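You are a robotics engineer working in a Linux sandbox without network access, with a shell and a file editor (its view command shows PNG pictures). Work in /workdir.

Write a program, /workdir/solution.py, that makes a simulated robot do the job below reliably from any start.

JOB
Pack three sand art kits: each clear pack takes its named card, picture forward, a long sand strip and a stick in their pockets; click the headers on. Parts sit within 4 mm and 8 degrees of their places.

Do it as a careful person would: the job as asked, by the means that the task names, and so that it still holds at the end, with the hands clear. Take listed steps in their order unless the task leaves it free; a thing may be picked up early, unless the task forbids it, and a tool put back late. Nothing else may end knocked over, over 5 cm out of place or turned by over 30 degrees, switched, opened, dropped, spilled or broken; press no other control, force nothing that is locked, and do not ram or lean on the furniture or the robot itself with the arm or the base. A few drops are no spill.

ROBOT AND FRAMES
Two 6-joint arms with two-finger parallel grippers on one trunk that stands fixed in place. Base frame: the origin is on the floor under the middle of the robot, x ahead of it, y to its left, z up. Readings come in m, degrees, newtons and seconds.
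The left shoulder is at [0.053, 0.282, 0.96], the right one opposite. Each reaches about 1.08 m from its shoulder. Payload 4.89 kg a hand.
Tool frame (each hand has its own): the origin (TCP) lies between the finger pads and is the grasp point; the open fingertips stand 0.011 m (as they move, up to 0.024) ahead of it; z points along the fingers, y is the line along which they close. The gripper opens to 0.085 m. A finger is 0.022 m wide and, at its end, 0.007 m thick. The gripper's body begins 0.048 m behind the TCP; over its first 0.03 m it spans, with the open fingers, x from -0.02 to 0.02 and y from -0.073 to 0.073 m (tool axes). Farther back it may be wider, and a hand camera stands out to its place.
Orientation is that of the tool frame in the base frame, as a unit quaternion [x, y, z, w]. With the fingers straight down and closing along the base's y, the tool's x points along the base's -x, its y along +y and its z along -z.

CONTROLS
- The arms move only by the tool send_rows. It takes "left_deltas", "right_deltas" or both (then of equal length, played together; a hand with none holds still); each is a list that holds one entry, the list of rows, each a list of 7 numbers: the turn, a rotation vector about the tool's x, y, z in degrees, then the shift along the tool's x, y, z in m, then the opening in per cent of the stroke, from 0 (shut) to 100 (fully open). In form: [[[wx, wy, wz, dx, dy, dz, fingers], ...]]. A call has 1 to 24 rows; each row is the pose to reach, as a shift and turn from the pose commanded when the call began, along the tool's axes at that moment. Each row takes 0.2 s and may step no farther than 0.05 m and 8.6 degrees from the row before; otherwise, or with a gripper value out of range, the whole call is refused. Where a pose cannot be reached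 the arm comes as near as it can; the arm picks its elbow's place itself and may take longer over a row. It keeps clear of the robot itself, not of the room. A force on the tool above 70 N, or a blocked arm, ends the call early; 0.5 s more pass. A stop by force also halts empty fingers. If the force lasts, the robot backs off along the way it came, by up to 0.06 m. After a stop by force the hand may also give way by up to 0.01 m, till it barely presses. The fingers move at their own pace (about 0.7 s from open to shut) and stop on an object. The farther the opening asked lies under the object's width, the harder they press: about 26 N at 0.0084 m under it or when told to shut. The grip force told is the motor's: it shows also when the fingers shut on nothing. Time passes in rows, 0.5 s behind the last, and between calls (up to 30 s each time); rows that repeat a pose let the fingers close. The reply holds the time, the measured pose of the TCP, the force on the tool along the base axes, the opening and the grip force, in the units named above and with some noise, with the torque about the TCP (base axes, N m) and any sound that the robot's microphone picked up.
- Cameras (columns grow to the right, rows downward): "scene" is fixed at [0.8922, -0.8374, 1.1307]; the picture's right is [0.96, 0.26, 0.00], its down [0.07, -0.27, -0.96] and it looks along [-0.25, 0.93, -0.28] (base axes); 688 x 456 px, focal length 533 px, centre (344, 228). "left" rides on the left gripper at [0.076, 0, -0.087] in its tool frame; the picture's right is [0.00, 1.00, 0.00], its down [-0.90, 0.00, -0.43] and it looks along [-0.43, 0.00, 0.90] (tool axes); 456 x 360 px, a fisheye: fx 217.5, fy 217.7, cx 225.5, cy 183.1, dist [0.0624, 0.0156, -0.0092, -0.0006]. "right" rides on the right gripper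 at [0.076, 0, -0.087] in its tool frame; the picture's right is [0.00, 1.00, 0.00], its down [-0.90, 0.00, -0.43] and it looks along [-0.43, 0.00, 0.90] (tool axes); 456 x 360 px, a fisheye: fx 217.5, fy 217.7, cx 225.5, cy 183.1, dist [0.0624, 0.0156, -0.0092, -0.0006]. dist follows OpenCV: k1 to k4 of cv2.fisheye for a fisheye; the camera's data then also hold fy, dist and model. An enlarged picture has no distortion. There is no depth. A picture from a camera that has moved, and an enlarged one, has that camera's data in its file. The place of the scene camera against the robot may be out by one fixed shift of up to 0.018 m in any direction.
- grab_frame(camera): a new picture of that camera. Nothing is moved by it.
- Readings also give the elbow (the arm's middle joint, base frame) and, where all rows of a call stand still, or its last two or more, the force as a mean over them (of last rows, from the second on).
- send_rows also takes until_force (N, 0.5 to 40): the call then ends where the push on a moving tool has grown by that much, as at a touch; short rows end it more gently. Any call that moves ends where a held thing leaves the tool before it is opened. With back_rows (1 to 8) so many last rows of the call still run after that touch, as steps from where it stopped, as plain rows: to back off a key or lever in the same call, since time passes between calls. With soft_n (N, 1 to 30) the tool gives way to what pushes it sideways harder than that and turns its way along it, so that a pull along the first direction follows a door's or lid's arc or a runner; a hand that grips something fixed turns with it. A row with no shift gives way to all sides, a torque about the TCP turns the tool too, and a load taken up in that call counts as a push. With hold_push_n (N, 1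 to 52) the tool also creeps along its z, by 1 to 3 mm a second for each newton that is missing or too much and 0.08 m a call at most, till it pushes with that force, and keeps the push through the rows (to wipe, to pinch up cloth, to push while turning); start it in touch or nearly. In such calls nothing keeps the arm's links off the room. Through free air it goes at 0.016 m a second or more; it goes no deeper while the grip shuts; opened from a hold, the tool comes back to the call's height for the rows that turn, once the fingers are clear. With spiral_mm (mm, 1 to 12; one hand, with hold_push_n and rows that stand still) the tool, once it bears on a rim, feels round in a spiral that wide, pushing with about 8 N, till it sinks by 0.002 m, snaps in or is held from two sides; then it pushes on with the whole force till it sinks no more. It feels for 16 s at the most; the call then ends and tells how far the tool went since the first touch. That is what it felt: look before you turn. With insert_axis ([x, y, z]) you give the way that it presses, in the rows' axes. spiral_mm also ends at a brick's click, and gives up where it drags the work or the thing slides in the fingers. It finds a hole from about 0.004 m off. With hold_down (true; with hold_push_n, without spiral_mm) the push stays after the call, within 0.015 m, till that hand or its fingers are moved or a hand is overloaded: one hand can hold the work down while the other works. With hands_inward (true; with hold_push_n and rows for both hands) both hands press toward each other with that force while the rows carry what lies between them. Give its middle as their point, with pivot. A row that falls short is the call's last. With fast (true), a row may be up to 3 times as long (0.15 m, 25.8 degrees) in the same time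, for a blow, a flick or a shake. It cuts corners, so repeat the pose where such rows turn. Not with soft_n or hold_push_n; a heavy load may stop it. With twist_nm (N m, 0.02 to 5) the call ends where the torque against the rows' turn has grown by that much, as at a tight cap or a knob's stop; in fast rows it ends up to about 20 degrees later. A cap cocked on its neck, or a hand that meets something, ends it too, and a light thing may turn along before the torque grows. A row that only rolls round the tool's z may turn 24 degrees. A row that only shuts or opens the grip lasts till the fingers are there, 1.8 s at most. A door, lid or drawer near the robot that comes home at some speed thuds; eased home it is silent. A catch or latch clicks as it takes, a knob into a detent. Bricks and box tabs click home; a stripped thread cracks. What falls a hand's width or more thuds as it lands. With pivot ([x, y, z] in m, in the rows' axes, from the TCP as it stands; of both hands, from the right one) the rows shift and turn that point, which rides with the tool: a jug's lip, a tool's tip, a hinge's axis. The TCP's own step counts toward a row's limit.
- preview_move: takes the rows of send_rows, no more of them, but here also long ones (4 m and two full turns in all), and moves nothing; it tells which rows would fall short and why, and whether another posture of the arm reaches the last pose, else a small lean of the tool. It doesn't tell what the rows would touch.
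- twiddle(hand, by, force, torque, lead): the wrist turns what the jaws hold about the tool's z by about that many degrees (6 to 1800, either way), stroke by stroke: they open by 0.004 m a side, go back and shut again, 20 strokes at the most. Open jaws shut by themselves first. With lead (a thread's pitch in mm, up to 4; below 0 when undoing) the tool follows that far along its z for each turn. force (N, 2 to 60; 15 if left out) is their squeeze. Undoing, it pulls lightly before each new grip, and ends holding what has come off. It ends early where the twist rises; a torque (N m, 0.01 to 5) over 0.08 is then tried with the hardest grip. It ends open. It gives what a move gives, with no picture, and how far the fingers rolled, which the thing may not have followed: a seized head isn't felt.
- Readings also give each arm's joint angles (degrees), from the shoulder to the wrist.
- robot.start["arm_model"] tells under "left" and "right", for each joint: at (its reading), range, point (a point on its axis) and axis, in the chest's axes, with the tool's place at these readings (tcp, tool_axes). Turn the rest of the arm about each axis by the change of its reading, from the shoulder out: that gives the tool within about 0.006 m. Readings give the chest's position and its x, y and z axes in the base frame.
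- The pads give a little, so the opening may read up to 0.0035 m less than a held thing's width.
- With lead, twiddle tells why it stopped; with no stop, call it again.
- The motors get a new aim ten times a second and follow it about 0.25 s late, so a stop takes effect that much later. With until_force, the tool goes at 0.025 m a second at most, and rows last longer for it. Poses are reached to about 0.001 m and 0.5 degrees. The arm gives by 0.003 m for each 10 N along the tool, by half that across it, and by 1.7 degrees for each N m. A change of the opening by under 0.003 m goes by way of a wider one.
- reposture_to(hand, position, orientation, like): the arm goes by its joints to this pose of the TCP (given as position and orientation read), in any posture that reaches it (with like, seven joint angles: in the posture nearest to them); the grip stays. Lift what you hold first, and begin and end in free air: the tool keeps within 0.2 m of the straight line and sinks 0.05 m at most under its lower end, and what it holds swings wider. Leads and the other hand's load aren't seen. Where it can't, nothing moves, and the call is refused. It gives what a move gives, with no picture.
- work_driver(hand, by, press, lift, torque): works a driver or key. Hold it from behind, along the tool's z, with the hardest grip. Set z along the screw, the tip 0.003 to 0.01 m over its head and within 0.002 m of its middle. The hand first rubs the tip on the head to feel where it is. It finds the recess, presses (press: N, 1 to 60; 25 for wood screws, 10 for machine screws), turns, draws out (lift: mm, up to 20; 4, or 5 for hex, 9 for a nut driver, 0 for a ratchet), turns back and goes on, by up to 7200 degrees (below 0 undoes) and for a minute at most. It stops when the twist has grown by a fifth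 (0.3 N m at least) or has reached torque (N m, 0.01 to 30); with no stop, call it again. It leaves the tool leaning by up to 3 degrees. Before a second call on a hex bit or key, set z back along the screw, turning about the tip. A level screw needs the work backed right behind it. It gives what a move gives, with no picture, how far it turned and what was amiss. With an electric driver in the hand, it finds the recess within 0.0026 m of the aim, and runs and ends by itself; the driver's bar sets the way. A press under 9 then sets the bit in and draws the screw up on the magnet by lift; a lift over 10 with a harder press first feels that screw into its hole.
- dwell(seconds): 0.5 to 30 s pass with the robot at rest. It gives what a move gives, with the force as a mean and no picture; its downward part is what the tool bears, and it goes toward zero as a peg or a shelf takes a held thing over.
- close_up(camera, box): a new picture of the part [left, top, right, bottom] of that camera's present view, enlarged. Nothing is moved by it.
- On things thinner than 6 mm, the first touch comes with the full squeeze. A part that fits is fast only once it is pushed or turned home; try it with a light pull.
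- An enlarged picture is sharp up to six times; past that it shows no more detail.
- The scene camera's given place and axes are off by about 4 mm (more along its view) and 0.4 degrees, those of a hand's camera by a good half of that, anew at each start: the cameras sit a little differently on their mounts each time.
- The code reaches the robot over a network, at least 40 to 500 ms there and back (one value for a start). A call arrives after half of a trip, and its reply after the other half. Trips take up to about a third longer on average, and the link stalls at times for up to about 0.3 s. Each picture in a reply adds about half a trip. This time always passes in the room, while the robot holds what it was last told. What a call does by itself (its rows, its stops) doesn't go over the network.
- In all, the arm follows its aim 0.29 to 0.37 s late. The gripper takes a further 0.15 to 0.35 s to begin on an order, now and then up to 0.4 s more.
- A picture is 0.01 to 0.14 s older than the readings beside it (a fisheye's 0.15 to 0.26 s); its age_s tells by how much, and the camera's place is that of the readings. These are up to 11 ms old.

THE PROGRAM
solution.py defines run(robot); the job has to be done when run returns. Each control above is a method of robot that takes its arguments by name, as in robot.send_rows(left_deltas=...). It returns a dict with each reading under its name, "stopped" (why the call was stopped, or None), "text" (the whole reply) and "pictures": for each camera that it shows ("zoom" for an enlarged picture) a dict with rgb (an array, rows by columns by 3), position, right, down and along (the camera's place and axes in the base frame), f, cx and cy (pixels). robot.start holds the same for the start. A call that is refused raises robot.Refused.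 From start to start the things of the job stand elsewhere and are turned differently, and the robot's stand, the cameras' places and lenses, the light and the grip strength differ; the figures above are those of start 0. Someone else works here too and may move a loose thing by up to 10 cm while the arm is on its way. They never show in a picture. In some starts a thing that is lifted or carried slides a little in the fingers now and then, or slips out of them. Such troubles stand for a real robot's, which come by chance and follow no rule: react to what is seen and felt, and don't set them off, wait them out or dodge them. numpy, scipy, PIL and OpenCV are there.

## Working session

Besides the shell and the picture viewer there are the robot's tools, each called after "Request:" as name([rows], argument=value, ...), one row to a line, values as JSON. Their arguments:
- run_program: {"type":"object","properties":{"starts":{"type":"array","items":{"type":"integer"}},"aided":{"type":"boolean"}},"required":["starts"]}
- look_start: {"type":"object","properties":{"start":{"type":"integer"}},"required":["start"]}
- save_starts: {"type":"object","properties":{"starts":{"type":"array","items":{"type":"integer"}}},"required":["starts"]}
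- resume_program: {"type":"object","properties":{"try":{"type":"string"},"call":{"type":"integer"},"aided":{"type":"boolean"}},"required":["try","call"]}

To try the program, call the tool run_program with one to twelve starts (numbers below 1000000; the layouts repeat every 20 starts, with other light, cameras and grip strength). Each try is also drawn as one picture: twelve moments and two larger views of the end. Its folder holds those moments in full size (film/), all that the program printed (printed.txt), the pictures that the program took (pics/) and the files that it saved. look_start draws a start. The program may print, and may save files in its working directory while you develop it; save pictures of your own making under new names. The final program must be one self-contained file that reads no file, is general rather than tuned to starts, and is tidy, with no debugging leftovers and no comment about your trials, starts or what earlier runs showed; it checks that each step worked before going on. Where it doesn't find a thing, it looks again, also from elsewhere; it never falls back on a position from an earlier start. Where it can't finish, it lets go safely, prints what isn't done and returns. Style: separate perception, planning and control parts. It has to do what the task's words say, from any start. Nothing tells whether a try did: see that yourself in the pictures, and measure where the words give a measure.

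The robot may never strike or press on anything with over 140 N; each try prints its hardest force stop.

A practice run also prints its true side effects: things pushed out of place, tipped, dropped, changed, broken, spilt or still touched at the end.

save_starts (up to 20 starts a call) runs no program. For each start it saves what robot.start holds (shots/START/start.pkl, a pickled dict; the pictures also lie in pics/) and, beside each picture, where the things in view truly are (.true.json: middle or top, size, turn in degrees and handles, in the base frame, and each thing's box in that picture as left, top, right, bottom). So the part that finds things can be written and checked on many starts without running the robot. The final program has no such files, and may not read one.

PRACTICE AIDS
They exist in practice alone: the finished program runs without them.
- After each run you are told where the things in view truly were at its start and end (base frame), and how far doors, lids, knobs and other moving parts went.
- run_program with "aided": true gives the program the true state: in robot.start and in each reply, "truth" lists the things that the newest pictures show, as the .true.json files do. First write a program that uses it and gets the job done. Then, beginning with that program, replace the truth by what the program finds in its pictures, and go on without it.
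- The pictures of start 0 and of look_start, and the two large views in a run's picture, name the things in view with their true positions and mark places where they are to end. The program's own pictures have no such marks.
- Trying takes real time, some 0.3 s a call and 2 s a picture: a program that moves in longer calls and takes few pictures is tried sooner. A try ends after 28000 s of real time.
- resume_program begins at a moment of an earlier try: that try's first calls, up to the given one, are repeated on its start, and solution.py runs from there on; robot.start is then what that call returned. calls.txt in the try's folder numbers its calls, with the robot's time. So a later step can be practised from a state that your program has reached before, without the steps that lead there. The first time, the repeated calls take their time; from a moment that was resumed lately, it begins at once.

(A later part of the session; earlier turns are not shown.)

Request:
run_program(starts=[132,133,134,135,136,137,138,139,142,147,151,144])

```text
start 132: the program ran to its end; ended at 613 s after 333 calls; force stops 0; side effects: none; picture: runs/051_start132/film.png
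truly, at the start (base frame, m): fish card middle [0.759, 0.27, 0.824], turned -90.0 degrees; car card middle [0.815, 0.192, 0.824], turned -90.0 degrees; deer card middle [0.703, 0.348, 0.824], turned -90.0 degrees; long sand strip middle [0.702, -0.245, 0.798], turned -90.0 degrees; long bamboo stick middle [0.704, -0.289, 0.809], turned -90.0 degrees; long sand strip middle [0.762, -0.245, 0.798], turned -90.0 degrees; long bamboo stick middle [0.764, -0.289, 0.809], turned -90.0 degrees; long sand strip middle [0.822, -0.245, 0.798], turned -90.0 degrees; long bamboo stick middle [0.824, -0.289, 0.809], turned -90.0 degrees; red header middle [0.7, -0.389, 0.781], turned -88.0 degrees; red header middle [0.827, -0.37, 0.781], turned -3.0 degrees; red header middle [0.844, -0.454, 0.781], turned -115.0 degrees; clear triple pack middle [0.756, -0.035, 0.829], turned -90.0 degrees
truly, at the end (base frame, m): fish card middle [0.76, 0.062, 0.83], turned -90.0 degrees; car card middle [0.761, -0.036, 0.83], turned -89.0 degrees; deer card middle [0.76, -0.132, 0.83], turned -90.0 degrees; long sand strip middle [0.751, 0.082, 0.855], turned -91.0 degrees; long bamboo stick middle [0.752, 0.035, 0.844], turned -88.0 degrees; long sand strip middle [0.751, -0.017, 0.855], turned -90.0 degrees; long bamboo stick middle [0.752, -0.063, 0.844], turned -88.0 degrees; long sand strip middle [0.752, -0.113, 0.855], turned -90.0 degrees; long bamboo stick middle [0.753, -0.16, 0.844], turned -89.0 degrees; red header middle [0.753, 0.061, 0.905], turned -90.0 degrees; red header middle [0.753, -0.036, 0.905], turned 90.0 degrees; red header middle [0.753, -0.133, 0.905], turned -90.0 degrees; clear triple pack middle [0.756, -0.036, 0.829], turned -90.0 degrees

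start 133: the program ran to its end; ended at 605 s after 358 calls; force stops 0; side effects: none; picture: runs/051_start133/film.png
truly, at the start (base frame, m): fish card middle [0.759, 0.22, 0.824], turned -90.0 degrees; car card middle [0.815, 0.142, 0.824], turned -90.0 degrees; deer card middle [0.703, 0.298, 0.824], turned -90.0 degrees; long sand strip middle [0.702, -0.295, 0.798], turned -90.0 degrees; long bamboo stick middle [0.704, -0.339, 0.809], turned -90.0 degrees; long sand strip middle [0.762, -0.295, 0.798], turned -90.0 degrees; long bamboo stick middle [0.764, -0.339, 0.809], turned -90.0 degrees; long sand strip middle [0.822, -0.295, 0.798], turned -90.0 degrees; long bamboo stick middle [0.824, -0.339, 0.809], turned -90.0 degrees; red header middle [0.695, -0.432, 0.781], turned -89.0 degrees; red header middle [0.763, -0.432, 0.781], turned -87.0 degrees; red header middle [0.848, -0.474, 0.781], turned 66.0 degrees; clear triple pack middle [0.756, -0.085, 0.829], turned -90.0 degrees
truly, at the end (base frame, m): fish card middle [0.761, 0.013, 0.83], turned -90.0 degrees; car card middle [0.76, -0.087, 0.83], turned -90.0 degrees; deer card middle [0.76, -0.182, 0.83], turned -90.0 degrees; long sand strip middle [0.751, 0.031, 0.855], turned -89.0 degrees; long bamboo stick middle [0.753, -0.015, 0.844], turned -88.0 degrees; long sand strip middle [0.751, -0.068, 0.855], turned -92.0 degrees; long bamboo stick middle [0.751, -0.112, 0.844], turned -67.0 degrees; long sand strip middle [0.752, -0.162, 0.855], turned -84.0 degrees; long bamboo stick middle [0.752, -0.21, 0.844], turned -90.0 degrees; red header middle [0.753, -0.183, 0.905], turned -90.0 degrees; red header middle [0.753, 0.011, 0.905], turned -90.0 degrees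; red header middle [0.753, -0.086, 0.905], turned 90.0 degrees; clear triple pack middle [0.756, -0.086, 0.829], turned -90.0 degrees

start 134: the program ran to its end; ended at 582 s after 327 calls; force stops 0; side effects: none; picture: runs/051_start134/film.png
truly, at the start (base frame, m): fish card middle [0.759, 0.32, 0.824], turned -90.0 degrees; car card middle [0.815, 0.242, 0.824], turned -90.0 degrees; deer card middle [0.703, 0.398, 0.824], turned -90.0 degrees; long sand strip middle [0.702, -0.195, 0.798], turned -90.0 degrees; long bamboo stick middle [0.704, -0.239, 0.809], turned -90.0 degrees; long sand strip middle [0.762, -0.195, 0.798], turned -90.0 degrees; long bamboo stick middle [0.764, -0.239, 0.809], turned -90.0 degrees; long sand strip middle [0.822, -0.195, 0.798], turned -90.0 degrees; long bamboo stick middle [0.824, -0.239, 0.809], turned -90.0 degrees; red header middle [0.893, -0.247, 0.781], turned -79.0 degrees; red header middle [0.815, -0.323, 0.781], turned 97.0 degrees; red header middle [0.734, -0.397, 0.781], turned 33.0 degrees; clear triple pack middle [0.756, 0.015, 0.829], turned -90.0 degrees
truly, at the end (base frame, m): fish card middle [0.761, 0.11, 0.83], turned -90.0 degrees; car card middle [0.761, 0.015, 0.83], turned -90.0 degrees; deer card middle [0.76, -0.082, 0.83], turned -90.0 degrees; long sand strip middle [0.752, 0.129, 0.855], turned -90.0 degrees; long bamboo stick middle [0.753, 0.083, 0.844], turned -90.0 degrees; long sand strip middle [0.751, 0.033, 0.855], turned -90.0 degrees; long bamboo stick middle [0.753, -0.013, 0.844], turned -90.0 degrees; long sand strip middle [0.751, -0.063, 0.855], turned -90.0 degrees; long bamboo stick middle [0.752, -0.109, 0.844], turned -90.0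 degrees; red header middle [0.755, -0.083, 0.905], turned -90.0 degrees; red header middle [0.755, 0.014, 0.905], turned 90.0 degrees; red header middle [0.755, 0.111, 0.905], turned 90.0 degrees; clear triple pack middle [0.756, 0.014, 0.829], turned -90.0 degrees

start 135: the program ran to its end; ended at 593 s after 337 calls; force stops 0; side effects: none; picture: runs/051_start135/film.png
truly, at the start (base frame, m): fish card middle [0.809, 0.27, 0.824], turned -90.0 degrees; car card middle [0.865, 0.192, 0.824], turned -90.0 degrees; deer card middle [0.753, 0.348, 0.824], turned -90.0 degrees; long sand strip middle [0.752, -0.245, 0.798], turned -90.0 degrees; long bamboo stick middle [0.754, -0.289, 0.809], turned -90.0 degrees; long sand strip middle [0.812, -0.245, 0.798], turned -90.0 degrees; long bamboo stick middle [0.814, -0.289, 0.809], turned -90.0 degrees; long sand strip middle [0.872, -0.245, 0.798], turned -90.0 degrees; long bamboo stick middle [0.874, -0.289, 0.809], turned -90.0 degrees; red header middle [0.849, -0.466, 0.781], turned 71.0 degrees; red header middle [0.929, -0.165, 0.781], turned 19.0 degrees; red header middle [0.756, -0.132, 0.781], turned -98.0 degrees
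truly, at the end (base frame, m): fish card middle [0.81, 0.061, 0.83], turned -90.0 degrees; car card middle [0.81, -0.035, 0.83], turned -90.0 degrees; deer card middle [0.811, -0.133, 0.83], turned -90.0 degrees; long sand strip middle [0.801, 0.08, 0.855], turned -89.0 degrees; long bamboo stick middle [0.802, 0.033, 0.844], turned -90.0 degrees; long sand strip middle [0.801, -0.017, 0.855], turned -94.0 degrees; long bamboo stick middle [0.802, -0.062, 0.844], turned -88.0 degrees; long sand strip middle [0.801, -0.113, 0.855], turned -90.0 degrees; long bamboo stick middle [0.802, -0.16, 0.844], turned -90.0 degrees; red header middle [0.803, 0.062, 0.905], turned 90.0 degrees; red header middle [0.803, -0.035, 0.905], turned 90.0 degrees; red header middle [0.803, -0.132, 0.905], turned -90.0 degrees; clear triple pack middle [0.806, -0.035, 0.829], turned -90.0 degrees; small usb plug middle [0.896, -0.073, 0.763], turned -30.0 degrees
truly, parts that move: yellow tray right inner wall turns from 90 (shut) to 0 (open) degrees: 0 at the start, 0 to 0 on the way, 0 at the end

start 136: the program ran to its end; ended at 637 s after 349 calls; force stops 0; side effects: none; picture: runs/051_start136/film.png
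truly, at the start (base frame, m): fish card middle [0.859, 0.32, 0.824], turned -90.0 degrees; car card middle [0.915, 0.242, 0.824], turned -90.0 degrees; deer card middle [0.803, 0.398, 0.824], turned -90.0 degrees; long sand strip middle [0.802, -0.195, 0.798], turned -90.0 degrees; long bamboo stick middle [0.804, -0.239, 0.809], turned -90.0 degrees; long sand strip middle [0.862, -0.195, 0.798], turned -90.0 degrees; long bamboo stick middle [0.864, -0.239, 0.809], turned -90.0 degrees; long sand strip middle [0.922, -0.195, 0.798], turned -90.0 degrees; long bamboo stick middle [0.924, -0.239, 0.809], turned -90.0 degrees; red header middle [0.922, -0.412, 0.781], turned 95.0 degrees; red header middle [0.849, -0.407, 0.781], turned -87.0 degrees; red header middle [0.791, -0.369, 0.781], turned -108.0 degrees; clear triple pack middle [0.856, 0.015, 0.829], turned -90.0 degrees
truly, at the end (base frame, m): fish card middle [0.86, 0.113, 0.83], turned -90.0 degrees; car card middle [0.86, 0.015, 0.83], turned -90.0 degrees; deer card middle [0.86, -0.084, 0.83], turned -90.0 degrees; long sand strip middle [0.85, 0.13, 0.855], turned -89.0 degrees; long bamboo stick middle [0.852, 0.085, 0.844], turned -69.0 degrees; long sand strip middle [0.851, 0.035, 0.855], turned -91.0 degrees; long bamboo stick middle [0.851, -0.013, 0.844], turned -89.0 degrees; long sand strip middle [0.851, -0.063, 0.855], turned -90.0 degrees; long bamboo stick middle [0.851, -0.109, 0.844], turned -88.0 degrees; red header middle [0.852, -0.082, 0.905], turned -90.0 degrees; red header middle [0.852, 0.015, 0.905], turned -90.0 degrees; red header middle [0.852, 0.112, 0.905], turned -90.0 degrees; clear triple pack middle [0.856, 0.015, 0.829], turned -90.0 degrees; small usb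 plug middle [0.946, -0.023, 0.763], turned -30.0 degrees
truly, parts that move: yellow tray right inner wall turns from 90 (shut) to 0 (open) degrees: 0 at the start, 0 to 0 on the way, 0 at the end

start 137: the program ran to its end; ended at 555 s after 326 calls; force stops 0; side effects: none; picture: runs/051_start137/film.png
truly, at the start (base frame, m): fish card middle [0.709, 0.42, 0.824], turned -90.0 degrees; car card middle [0.765, 0.342, 0.824], turned -90.0 degrees; deer card middle [0.653, 0.498, 0.824], turned -90.0 degrees; long sand strip middle [0.652, -0.095, 0.798], turned -90.0 degrees; long bamboo stick middle [0.654, -0.139, 0.809], turned -90.0 degrees; long sand strip middle [0.712, -0.095, 0.798], turned -90.0 degrees; long bamboo stick middle [0.714, -0.139, 0.809], turned -90.0 degrees; long sand strip middle [0.772, -0.095, 0.798], turned -90.0 degrees; long bamboo stick middle [0.774, -0.139, 0.809], turned -90.0 degrees; red header middle [0.819, -0.229, 0.781], turned 58.0 degrees; red header middle [0.803, 0.001, 0.781], turned 123.0 degrees; red header middle [0.696, -0.342, 0.781], turned -33.0 degrees; clear triple pack middle [0.706, 0.115, 0.829], turned -90.0 degrees
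truly, at the end (base frame, m): fish card middle [0.71, 0.211, 0.83], turned -91.0 degrees; car card middle [0.71, 0.114, 0.83], turned -90.0 degrees; deer card middle [0.71, 0.017, 0.83], turned -91.0 degrees; long sand strip middle [0.701, 0.23, 0.855], turned -92.0 degrees; long bamboo stick middle [0.701, 0.185, 0.844], turned -90.0 degrees; long sand strip middle [0.701, 0.134, 0.855], turned -90.0 degrees; long bamboo stick middle [0.702, 0.087, 0.844], turned -90.0 degrees; long sand strip middle [0.7, 0.036, 0.855], turned -90.0 degrees; long bamboo stick middle [0.702, -0.009, 0.844], turned -91.0 degrees; red header middle [0.702, 0.017, 0.905], turned 90.0 degrees; red header middle [0.702, 0.114, 0.905], turned 90.0 degrees; red header middle [0.702, 0.211, 0.905], turned -90.0 degrees; clear triple pack middle [0.705, 0.114, 0.829], turned -90.0 degrees; small usb plug middle [0.796, 0.077, 0.763], turned -30.0 degrees

start 138: the program ran to its end; ended at 1802 s after 840 calls; force stops 0; side effects: none; picture: runs/051_start138/film.png
truly, at the start (base frame, m): fish card middle [0.809, 0.37, 0.824], turned -90.0 degrees; car card middle [0.865, 0.292, 0.824], turned -90.0 degrees; deer card middle [0.753, 0.448, 0.824], turned -90.0 degrees; long sand strip middle [0.752, -0.145, 0.798], turned -90.0 degrees; long bamboo stick middle [0.754, -0.189, 0.809], turned -90.0 degrees; long sand strip middle [0.812, -0.145, 0.798], turned -90.0 degrees; long bamboo stick middle [0.814, -0.189, 0.809], turned -90.0 degrees; long sand strip middle [0.872, -0.145, 0.798], turned -90.0 degrees; long bamboo stick middle [0.874, -0.189, 0.809], turned -90.0 degrees; red header middle [0.794, -0.315, 0.781], turned -57.0 degrees; red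 header middle [0.805, -0.106, 0.781], turned 179.0 degrees; red header middle [0.92, -0.348, 0.781], turned 113.0 degrees
truly, at the end (base frame, m): fish card middle [0.81, 0.162, 0.83], turned -90.0 degrees; car card middle [0.81, 0.066, 0.83], turned -90.0 degrees; deer card middle [0.81, -0.032, 0.83], turned -90.0 degrees; long sand strip middle [0.8, 0.18, 0.855], turned -90.0 degrees; long sand strip middle [0.801, 0.083, 0.855], turned -90.0 degrees; long sand strip middle [0.8, -0.012, 0.855], turned -90.0 degrees; red header middle [0.803, 0.162, 0.905], turned -90.0 degrees; red header middle [0.805, -0.106, 0.781], turned 179.0 degrees; red header middle [0.803, 0.065, 0.905], turned -90.0 degrees; clear triple pack middle [0.806, 0.065, 0.829], turned -90.0 degrees; small usb plug middle [0.896, 0.027, 0.763], turned -30.0 degrees
truly, parts that move: yellow tray right inner wall turns from 90 (shut) to 0 (open) degrees: 0 at the start, 0 to 0 on the way, 0 at the end; yellow tray right wall top turns from 90 (shut) to 0 (open) degrees: 0 at the start, 0 to 0 on the way, 0 at the end; yellow tray right front ear turns from 90 (shut) to 0 (open) degrees: 0 at the start, 0 to 0 on the way, 0 at the end; top stock drawer slides from 0 (shut) to 475 (open) mm: 0 at the start, 0 to 0 on the way, 0 at the end
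Not done: the card of pack 3 from the left.
Not done: the header of pack 3 from the left.

start 139: the program ran to its end; ended at 621 s after 349 calls; force stops 0; side effects: none; picture: runs/051_start139/film.png
truly, at the start (base frame, m): fish card middle [0.709, 0.37, 0.824], turned -90.0 degrees; car card middle [0.765, 0.292, 0.824], turned -90.0 degrees; deer card middle [0.653, 0.448, 0.824], turned -90.0 degrees; long sand strip middle [0.652, -0.145, 0.798], turned -90.0 degrees; long bamboo stick middle [0.654, -0.189, 0.809], turned -90.0 degrees; long sand strip middle [0.712, -0.145, 0.798], turned -90.0 degrees; long bamboo stick middle [0.714, -0.189, 0.809], turned -90.0 degrees; long sand strip middle [0.772, -0.145, 0.798], turned -90.0 degrees; long bamboo stick middle [0.774, -0.189, 0.809], turned -90.0 degrees; red header middle [0.67, -0.401, 0.781], turned 95.0 degrees; red header middle [0.834, -0.13, 0.781], turned -94.0 degrees; red header middle [0.798, -0.315, 0.781], turned -138.0 degrees; clear triple pack middle [0.706, 0.065, 0.829], turned -90.0 degrees; small usb plug middle [0.796, 0.027, 0.763], turned -30.0 degrees; green mat middle [0.948, -0.264, 0.761]
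truly, at the end (base frame, m): fish card middle [0.71, 0.163, 0.83], turned -90.0 degrees; car card middle [0.709, 0.066, 0.83], turned -90.0 degrees; deer card middle [0.71, -0.032, 0.83], turned -89.0 degrees; long sand strip middle [0.701, 0.181, 0.855], turned -94.0 degrees; long bamboo stick middle [0.701, 0.134, 0.844], turned -87.0 degrees; long sand strip middle [0.7, 0.085, 0.855], turned -90.0 degrees; long bamboo stick middle [0.702, 0.039, 0.844], turned -90.0 degrees; long sand strip middle [0.7, -0.014, 0.855], turned -90.0 degrees; long bamboo stick middle [0.702, -0.058, 0.844], turned -89.0 degrees; red header middle [0.701, 0.162, 0.905], turned 90.0 degrees; red header middle [0.701, -0.032, 0.905], turned -90.0 degrees; red header middle [0.701, 0.065, 0.905], turned -90.0 degrees; clear triple pack middle [0.705, 0.065, 0.829], turned -90.0 degrees; small usb plug middle [0.796, 0.027, 0.763], turned -30.0 degrees

start 142: the program ran to its end; ended at 694 s after 353 calls; force stops 0; side effects: none; picture: runs/051_start142/film.png
truly, at the start (base frame, m): fish card middle [0.709, 0.32, 0.824], turned -90.0 degrees; car card middle [0.765, 0.242, 0.824], turned -90.0 degrees; deer card middle [0.653, 0.398, 0.824], turned -90.0 degrees; long sand strip middle [0.652, -0.195, 0.798], turned -90.0 degrees; long bamboo stick middle [0.654, -0.239, 0.809], turned -90.0 degrees; long sand strip middle [0.712, -0.195, 0.798], turned -90.0 degrees; long bamboo stick middle [0.714, -0.239, 0.809], turned -90.0 degrees; long sand strip middle [0.772, -0.195, 0.798], turned -90.0 degrees; long bamboo stick middle [0.774, -0.239, 0.809], turned -90.0 degrees; red header middle [0.617, -0.085, 0.781], turned -85.0 degrees;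 red header middle [0.73, -0.403, 0.781], turned -127.0 degrees; red header middle [0.831, -0.314, 0.781], turned -94.0 degrees; clear triple pack middle [0.706, 0.015, 0.829], turned -90.0 degrees
truly, at the end (base frame, m): fish card middle [0.71, 0.112, 0.83], turned -90.0 degrees; car card middle [0.71, 0.014, 0.83], turned -90.0 degrees; deer card middle [0.709, -0.082, 0.83], turned -90.0 degrees; long sand strip middle [0.7, 0.13, 0.855], turned -91.0 degrees; long bamboo stick middle [0.701, 0.083, 0.844], turned -89.0 degrees; long sand strip middle [0.7, 0.032, 0.855], turned -90.0 degrees; long bamboo stick middle [0.702, -0.014, 0.844], turned -88.0 degrees; long sand strip middle [0.7, -0.064, 0.855], turned -90.0 degrees; long bamboo stick middle [0.701, -0.11, 0.844], turned -88.0 degrees; red header middle [0.701, 0.111, 0.905], turned -90.0 degrees; red header middle [0.701, 0.014, 0.905], turned -90.0 degrees; red header middle [0.701, -0.083, 0.905], turned -90.0 degrees; clear triple pack middle [0.705, 0.014, 0.829], turned -90.0 degrees

start 147: the program ran to its end; ended at 647 s after 411 calls; force stops 0; side effects: none; picture: runs/051_start147/film.png
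truly, at the start (base frame, m): fish card middle [0.809, 0.37, 0.824], turned -90.0 degrees; car card middle [0.865, 0.292, 0.824], turned -90.0 degrees; deer card middle [0.753, 0.448, 0.824], turned -90.0 degrees; long sand strip middle [0.752, -0.145, 0.798], turned -90.0 degrees; long bamboo stick middle [0.754, -0.189, 0.809], turned -90.0 degrees; long sand strip middle [0.812, -0.145, 0.798], turned -90.0 degrees; long bamboo stick middle [0.814, -0.189, 0.809], turned -90.0 degrees; long sand strip middle [0.872, -0.145, 0.798], turned -90.0 degrees; long bamboo stick middle [0.874, -0.189, 0.809], turned -90.0 degrees; red header middle [0.727, -0.031, 0.781], turned 120.0 degrees; red header middle [0.803, -0.428, 0.781], turned -66.0 degrees; red header middle [0.909, -0.305, 0.781], turned 120.0 degrees; clear triple pack middle [0.806, 0.065, 0.829], turned -90.0 degrees
truly, at the end (base frame, m): fish card middle [0.81, 0.162, 0.83], turned -90.0 degrees; car card middle [0.81, 0.064, 0.83], turned -90.0 degrees; deer card middle [0.81, -0.032, 0.83], turned -91.0 degrees; long sand strip middle [0.801, 0.18, 0.855], turned -91.0 degrees; long bamboo stick middle [0.802, 0.135, 0.844], turned -89.0 degrees; long sand strip middle [0.8, 0.084, 0.855], turned -89.0 degrees; long bamboo stick middle [0.801, 0.038, 0.844], turned -90.0 degrees; long sand strip middle [0.801, -0.012, 0.855], turned -95.0 degrees; long bamboo stick middle [0.801, -0.058, 0.844], turned -90.0 degrees; red header middle [0.801, 0.162, 0.905], turned -90.0 degrees; red header middle [0.801, 0.065, 0.905], turned -90.0 degrees; red header middle [0.801, -0.032, 0.905], turned -90.0 degrees; clear triple pack middle [0.805, 0.065, 0.829], turned -90.0 degrees; small usb plug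 middle [0.896, 0.027, 0.763], turned -30.0 degrees

start 151: the program ran to its end; ended at 588 s after 310 calls; force stops 0; side effects: none; picture: runs/051_start151/film.png
truly, at the start (base frame, m): fish card middle [0.709, 0.32, 0.824], turned -90.0 degrees; car card middle [0.765, 0.242, 0.824], turned -90.0 degrees; deer card middle [0.653, 0.398, 0.824], turned -90.0 degrees; long sand strip middle [0.652, -0.195, 0.798], turned -90.0 degrees; long bamboo stick middle [0.654, -0.239, 0.809], turned -90.0 degrees; long sand strip middle [0.712, -0.195, 0.798], turned -90.0 degrees; long bamboo stick middle [0.714, -0.239, 0.809], turned -90.0 degrees; long sand strip middle [0.772, -0.195, 0.798], turned -90.0 degrees; long bamboo stick middle [0.774, -0.239, 0.809], turned -90.0 degrees; red header middle [0.682, -0.311, 0.781], turned -154.0 degrees; red header middle [0.645, -0.104, 0.781], turned -88.0 degrees; red header middle [0.846, -0.121, 0.781], turned -80.0 degrees; clear triple pack middle [0.706, 0.015, 0.829], turned -90.0 degrees
truly, at the end (base frame, m): fish card middle [0.71, 0.112, 0.83], turned -90.0 degrees; car card middle [0.71, 0.015, 0.83], turned -90.0 degrees; deer card middle [0.71, -0.081, 0.83], turned -90.0 degrees; long sand strip middle [0.701, 0.129, 0.855], turned -89.0 degrees; long bamboo stick middle [0.702, 0.086, 0.844], turned -90.0 degrees; long sand strip middle [0.701, 0.035, 0.855], turned -88.0 degrees; long bamboo stick middle [0.702, -0.011, 0.844], turned -91.0 degrees; long sand strip middle [0.701, -0.064, 0.855], turned -90.0 degrees; long bamboo stick middle [0.702, -0.109, 0.844], turned -90.0 degrees; red header middle [0.703, 0.112, 0.905], turned -90.0 degrees; red header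 middle [0.703, -0.082, 0.905], turned -90.0 degrees; red header middle [0.703, 0.015, 0.905], turned -90.0 degrees; clear triple pack middle [0.706, 0.015, 0.829], turned -90.0 degrees; small usb plug middle [0.796, -0.023, 0.763], turned -30.0 degrees

start 144: the program ran to its end; ended at 733 s after 324 calls; force stops 0; side effects: none; picture: runs/051_start144/film.png
truly, at the start (base frame, m): fish card middle [0.809, 0.32, 0.824], turned -90.0 degrees; car card middle [0.865, 0.242, 0.824], turned -90.0 degrees; deer card middle [0.753, 0.398, 0.824], turned -90.0 degrees; long sand strip middle [0.752, -0.195, 0.798], turned -90.0 degrees; long bamboo stick middle [0.754, -0.239, 0.809], turned -90.0 degrees; long sand strip middle [0.812, -0.195, 0.798], turned -90.0 degrees; long bamboo stick middle [0.814, -0.239, 0.809], turned -90.0 degrees; long sand strip middle [0.872, -0.195, 0.798], turned -90.0 degrees; long bamboo stick middle [0.874, -0.239, 0.809], turned -90.0 degrees; red header middle [0.851, -0.415, 0.781], turned 3.0 degrees; red header middle [0.943, -0.106, 0.781], turned -18.0 degrees; red header middle [0.873, -0.298, 0.781], turned -137.0 degrees; clear triple pack middle [0.806, 0.015, 0.829], turned -90.0 degrees
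truly, at the end (base frame, m): fish card middle [0.81, 0.112, 0.83], turned -90.0 degrees; car card middle [0.81, 0.015, 0.83], turned -90.0 degrees; deer card middle [0.81, -0.083, 0.83], turned -90.0 degrees; long sand strip middle [0.801, 0.131, 0.855], turned -92.0 degrees; long bamboo stick middle [0.801, 0.085, 0.844], turned -90.0 degrees; long sand strip middle [0.8, 0.033, 0.855], turned -90.0 degrees; long bamboo stick middle [0.801, -0.011, 0.844], turned -90.0 degrees; long sand strip middle [0.801, -0.063, 0.855], turned -92.0 degrees; long bamboo stick middle [0.801, -0.109, 0.844], turned -90.0 degrees; red header middle [0.802, 0.112, 0.905], turned 90.0 degrees; red header middle [0.802, -0.082, 0.905], turned 90.0 degrees; red header middle [0.802, 0.015, 0.905], turned -89.0 degrees; clear triple pack middle [0.805, 0.015, 0.829], turned -90.0 degrees; small usb plug middle [0.896, -0.023, 0.763], turned -30.0 degrees
```

```bash
cd /workdir; ls runs/051_start138; wc -l runs/051_start138/calls.txt; cat runs/051_start138/printed.txt; cut -c1-160 runs/051_start138/calls.txt | head -150
```

```text
calls.txt
film
film.png
pics
printed.txt
solution.py
840 runs/051_start138/calls.txt
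Not done: the card of pack 3 from the left.
Not done: the header of pack 3 from the left.
1 1.7 s send_rows
2 1.9 s grab_frame
3 2.1 s grab_frame
4 4.4 s send_rows
5 6.4 s send_rows
6 6.5 s grab_frame
7 7.0 s grab_frame
8 9.2 s send_rows
9 13.7 s send_rows
10 13.9 s close_up
11 14.2 s close_up
12 17.4 s send_rows
13 21.2 s send_rows
14 21.4 s close_up
15 21.7 s close_up
16 25.6 s send_rows
17 26.9 s send_rows
18 29.1 s send_rows
19 29.3 s grab_frame
20 31.8 s send_rows
21 31.9 s close_up
22 34.2 s send_rows
23 34.4 s close_up
24 40.1 s send_rows
25 41.7 s send_rows
26 43.9 s send_rows
27 46.2 s send_rows
28 48.0 s send_rows
29 50.2 s send_rows
30 52.0 s send_rows
31 54.2 s send_rows
32 55.5 s send_rows
33 57.1 s send_rows
34 61.9 s send_rows
35 62.0 s close_up
36 62.2 s close_up
37 64.3 s send_rows
38 65.5 s send_rows
39 66.7 s send_rows
40 67.9 s send_rows
41 69.1 s send_rows
42 70.3 s send_rows
43 71.4 s send_rows
44 71.6 s close_up
45 74.3 s send_rows
46 79.3 s send_rows
47 81.1 s send_rows
48 83.0 s send_rows
49 83.2 s close_up
50 83.4 s close_up
51 88.3 s send_rows
52 90.2 s send_rows
53 92.5 s send_rows
54 94.8 s send_rows
55 96.6 s send_rows
56 99.0 s send_rows
57 100.8 s send_rows
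58 102.8 s send_rows
59 104.9 s send_rows
60 106.3 s send_rows
61 110.7 s send_rows
62 110.8 s close_up
63 111.1 s close_up
64 113.1 s send_rows
65 114.3 s send_rows
66 115.4 s send_rows
67 115.6 s close_up
68 118.4 s send_rows
69 123.4 s send_rows
70 125.0 s send_rows
71 126.9 s send_rows
72 127.1 s close_up
73 127.3 s close_up
74 131.8 s send_rows
75 135.0 s send_rows
76 137.2 s send_rows
77 139.7 s send_rows
78 141.4 s send_rows
79 143.8 s send_rows
80 145.7 s send_rows
81 148.2 s send_rows
82 150.6 s send_rows
83 152.0 s send_rows
84 156.0 s send_rows
85 156.1 s close_up
86 156.4 s close_up
87 158.6 s send_rows
88 158.7 s close_up
89 161.3 s send_rows
90 166.5 s send_rows
91 167.9 s send_rows
92 169.8 s send_rows
93 172.4 s send_rows
94 172.6 s close_up
95 172.8 s close_up
96 174.4 s send_rows
97 175.8 s send_rows
98 181.1 s send_rows
99 183.0 s send_rows
100 185.6 s send_rows
101 185.8 s close_up
102 186.0 s close_up
103 189.8 s send_rows
104 194.2 s send_rows
105 194.4 s grab_frame
106 197.7 s send_rows
107 197.8 s grab_frame
108 200.9 s send_rows
109 203.1 s send_rows
110 203.3 s grab_frame
111 203.6 s close_up
112 204.0 s close_up
113 204.4 s close_up
114 204.8 s close_up
115 207.2 s send_rows
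116 211.8 s send_rows
117 211.9 s close_up
118 217.4 s send_rows
119 217.5 s close_up
120 222.6 s send_rows
121 222.8 s close_up
122 229.7 s send_rows
123 231.8 s send_rows
124 232.0 s close_up
125 235.3 s send_rows
126 235.5 s close_up
127 237.9 s send_rows
128 238.1 s close_up
129 242.8 s send_rows
130 247.1 s send_rows
131 247.2 s close_up
132 252.2 s send_rows
133 252.4 s close_up
134 257.8 s send_rows
135 259.4 s send_rows
136 259.6 s close_up
137 266.1 s send_rows
138 271.3 s send_rows
139 271.5 s close_up
140 276.9 s send_rows
141 278.5 s send_rows
142 278.7 s close_up
143 284.1 s send_rows
144 284.3 s close_up
145 291.2 s send_rows
146 293.0 s send_rows
147 293.1 s close_up
148 298.2 s send_rows
149 298.4 s close_up
150 302.2 s send_rows
```

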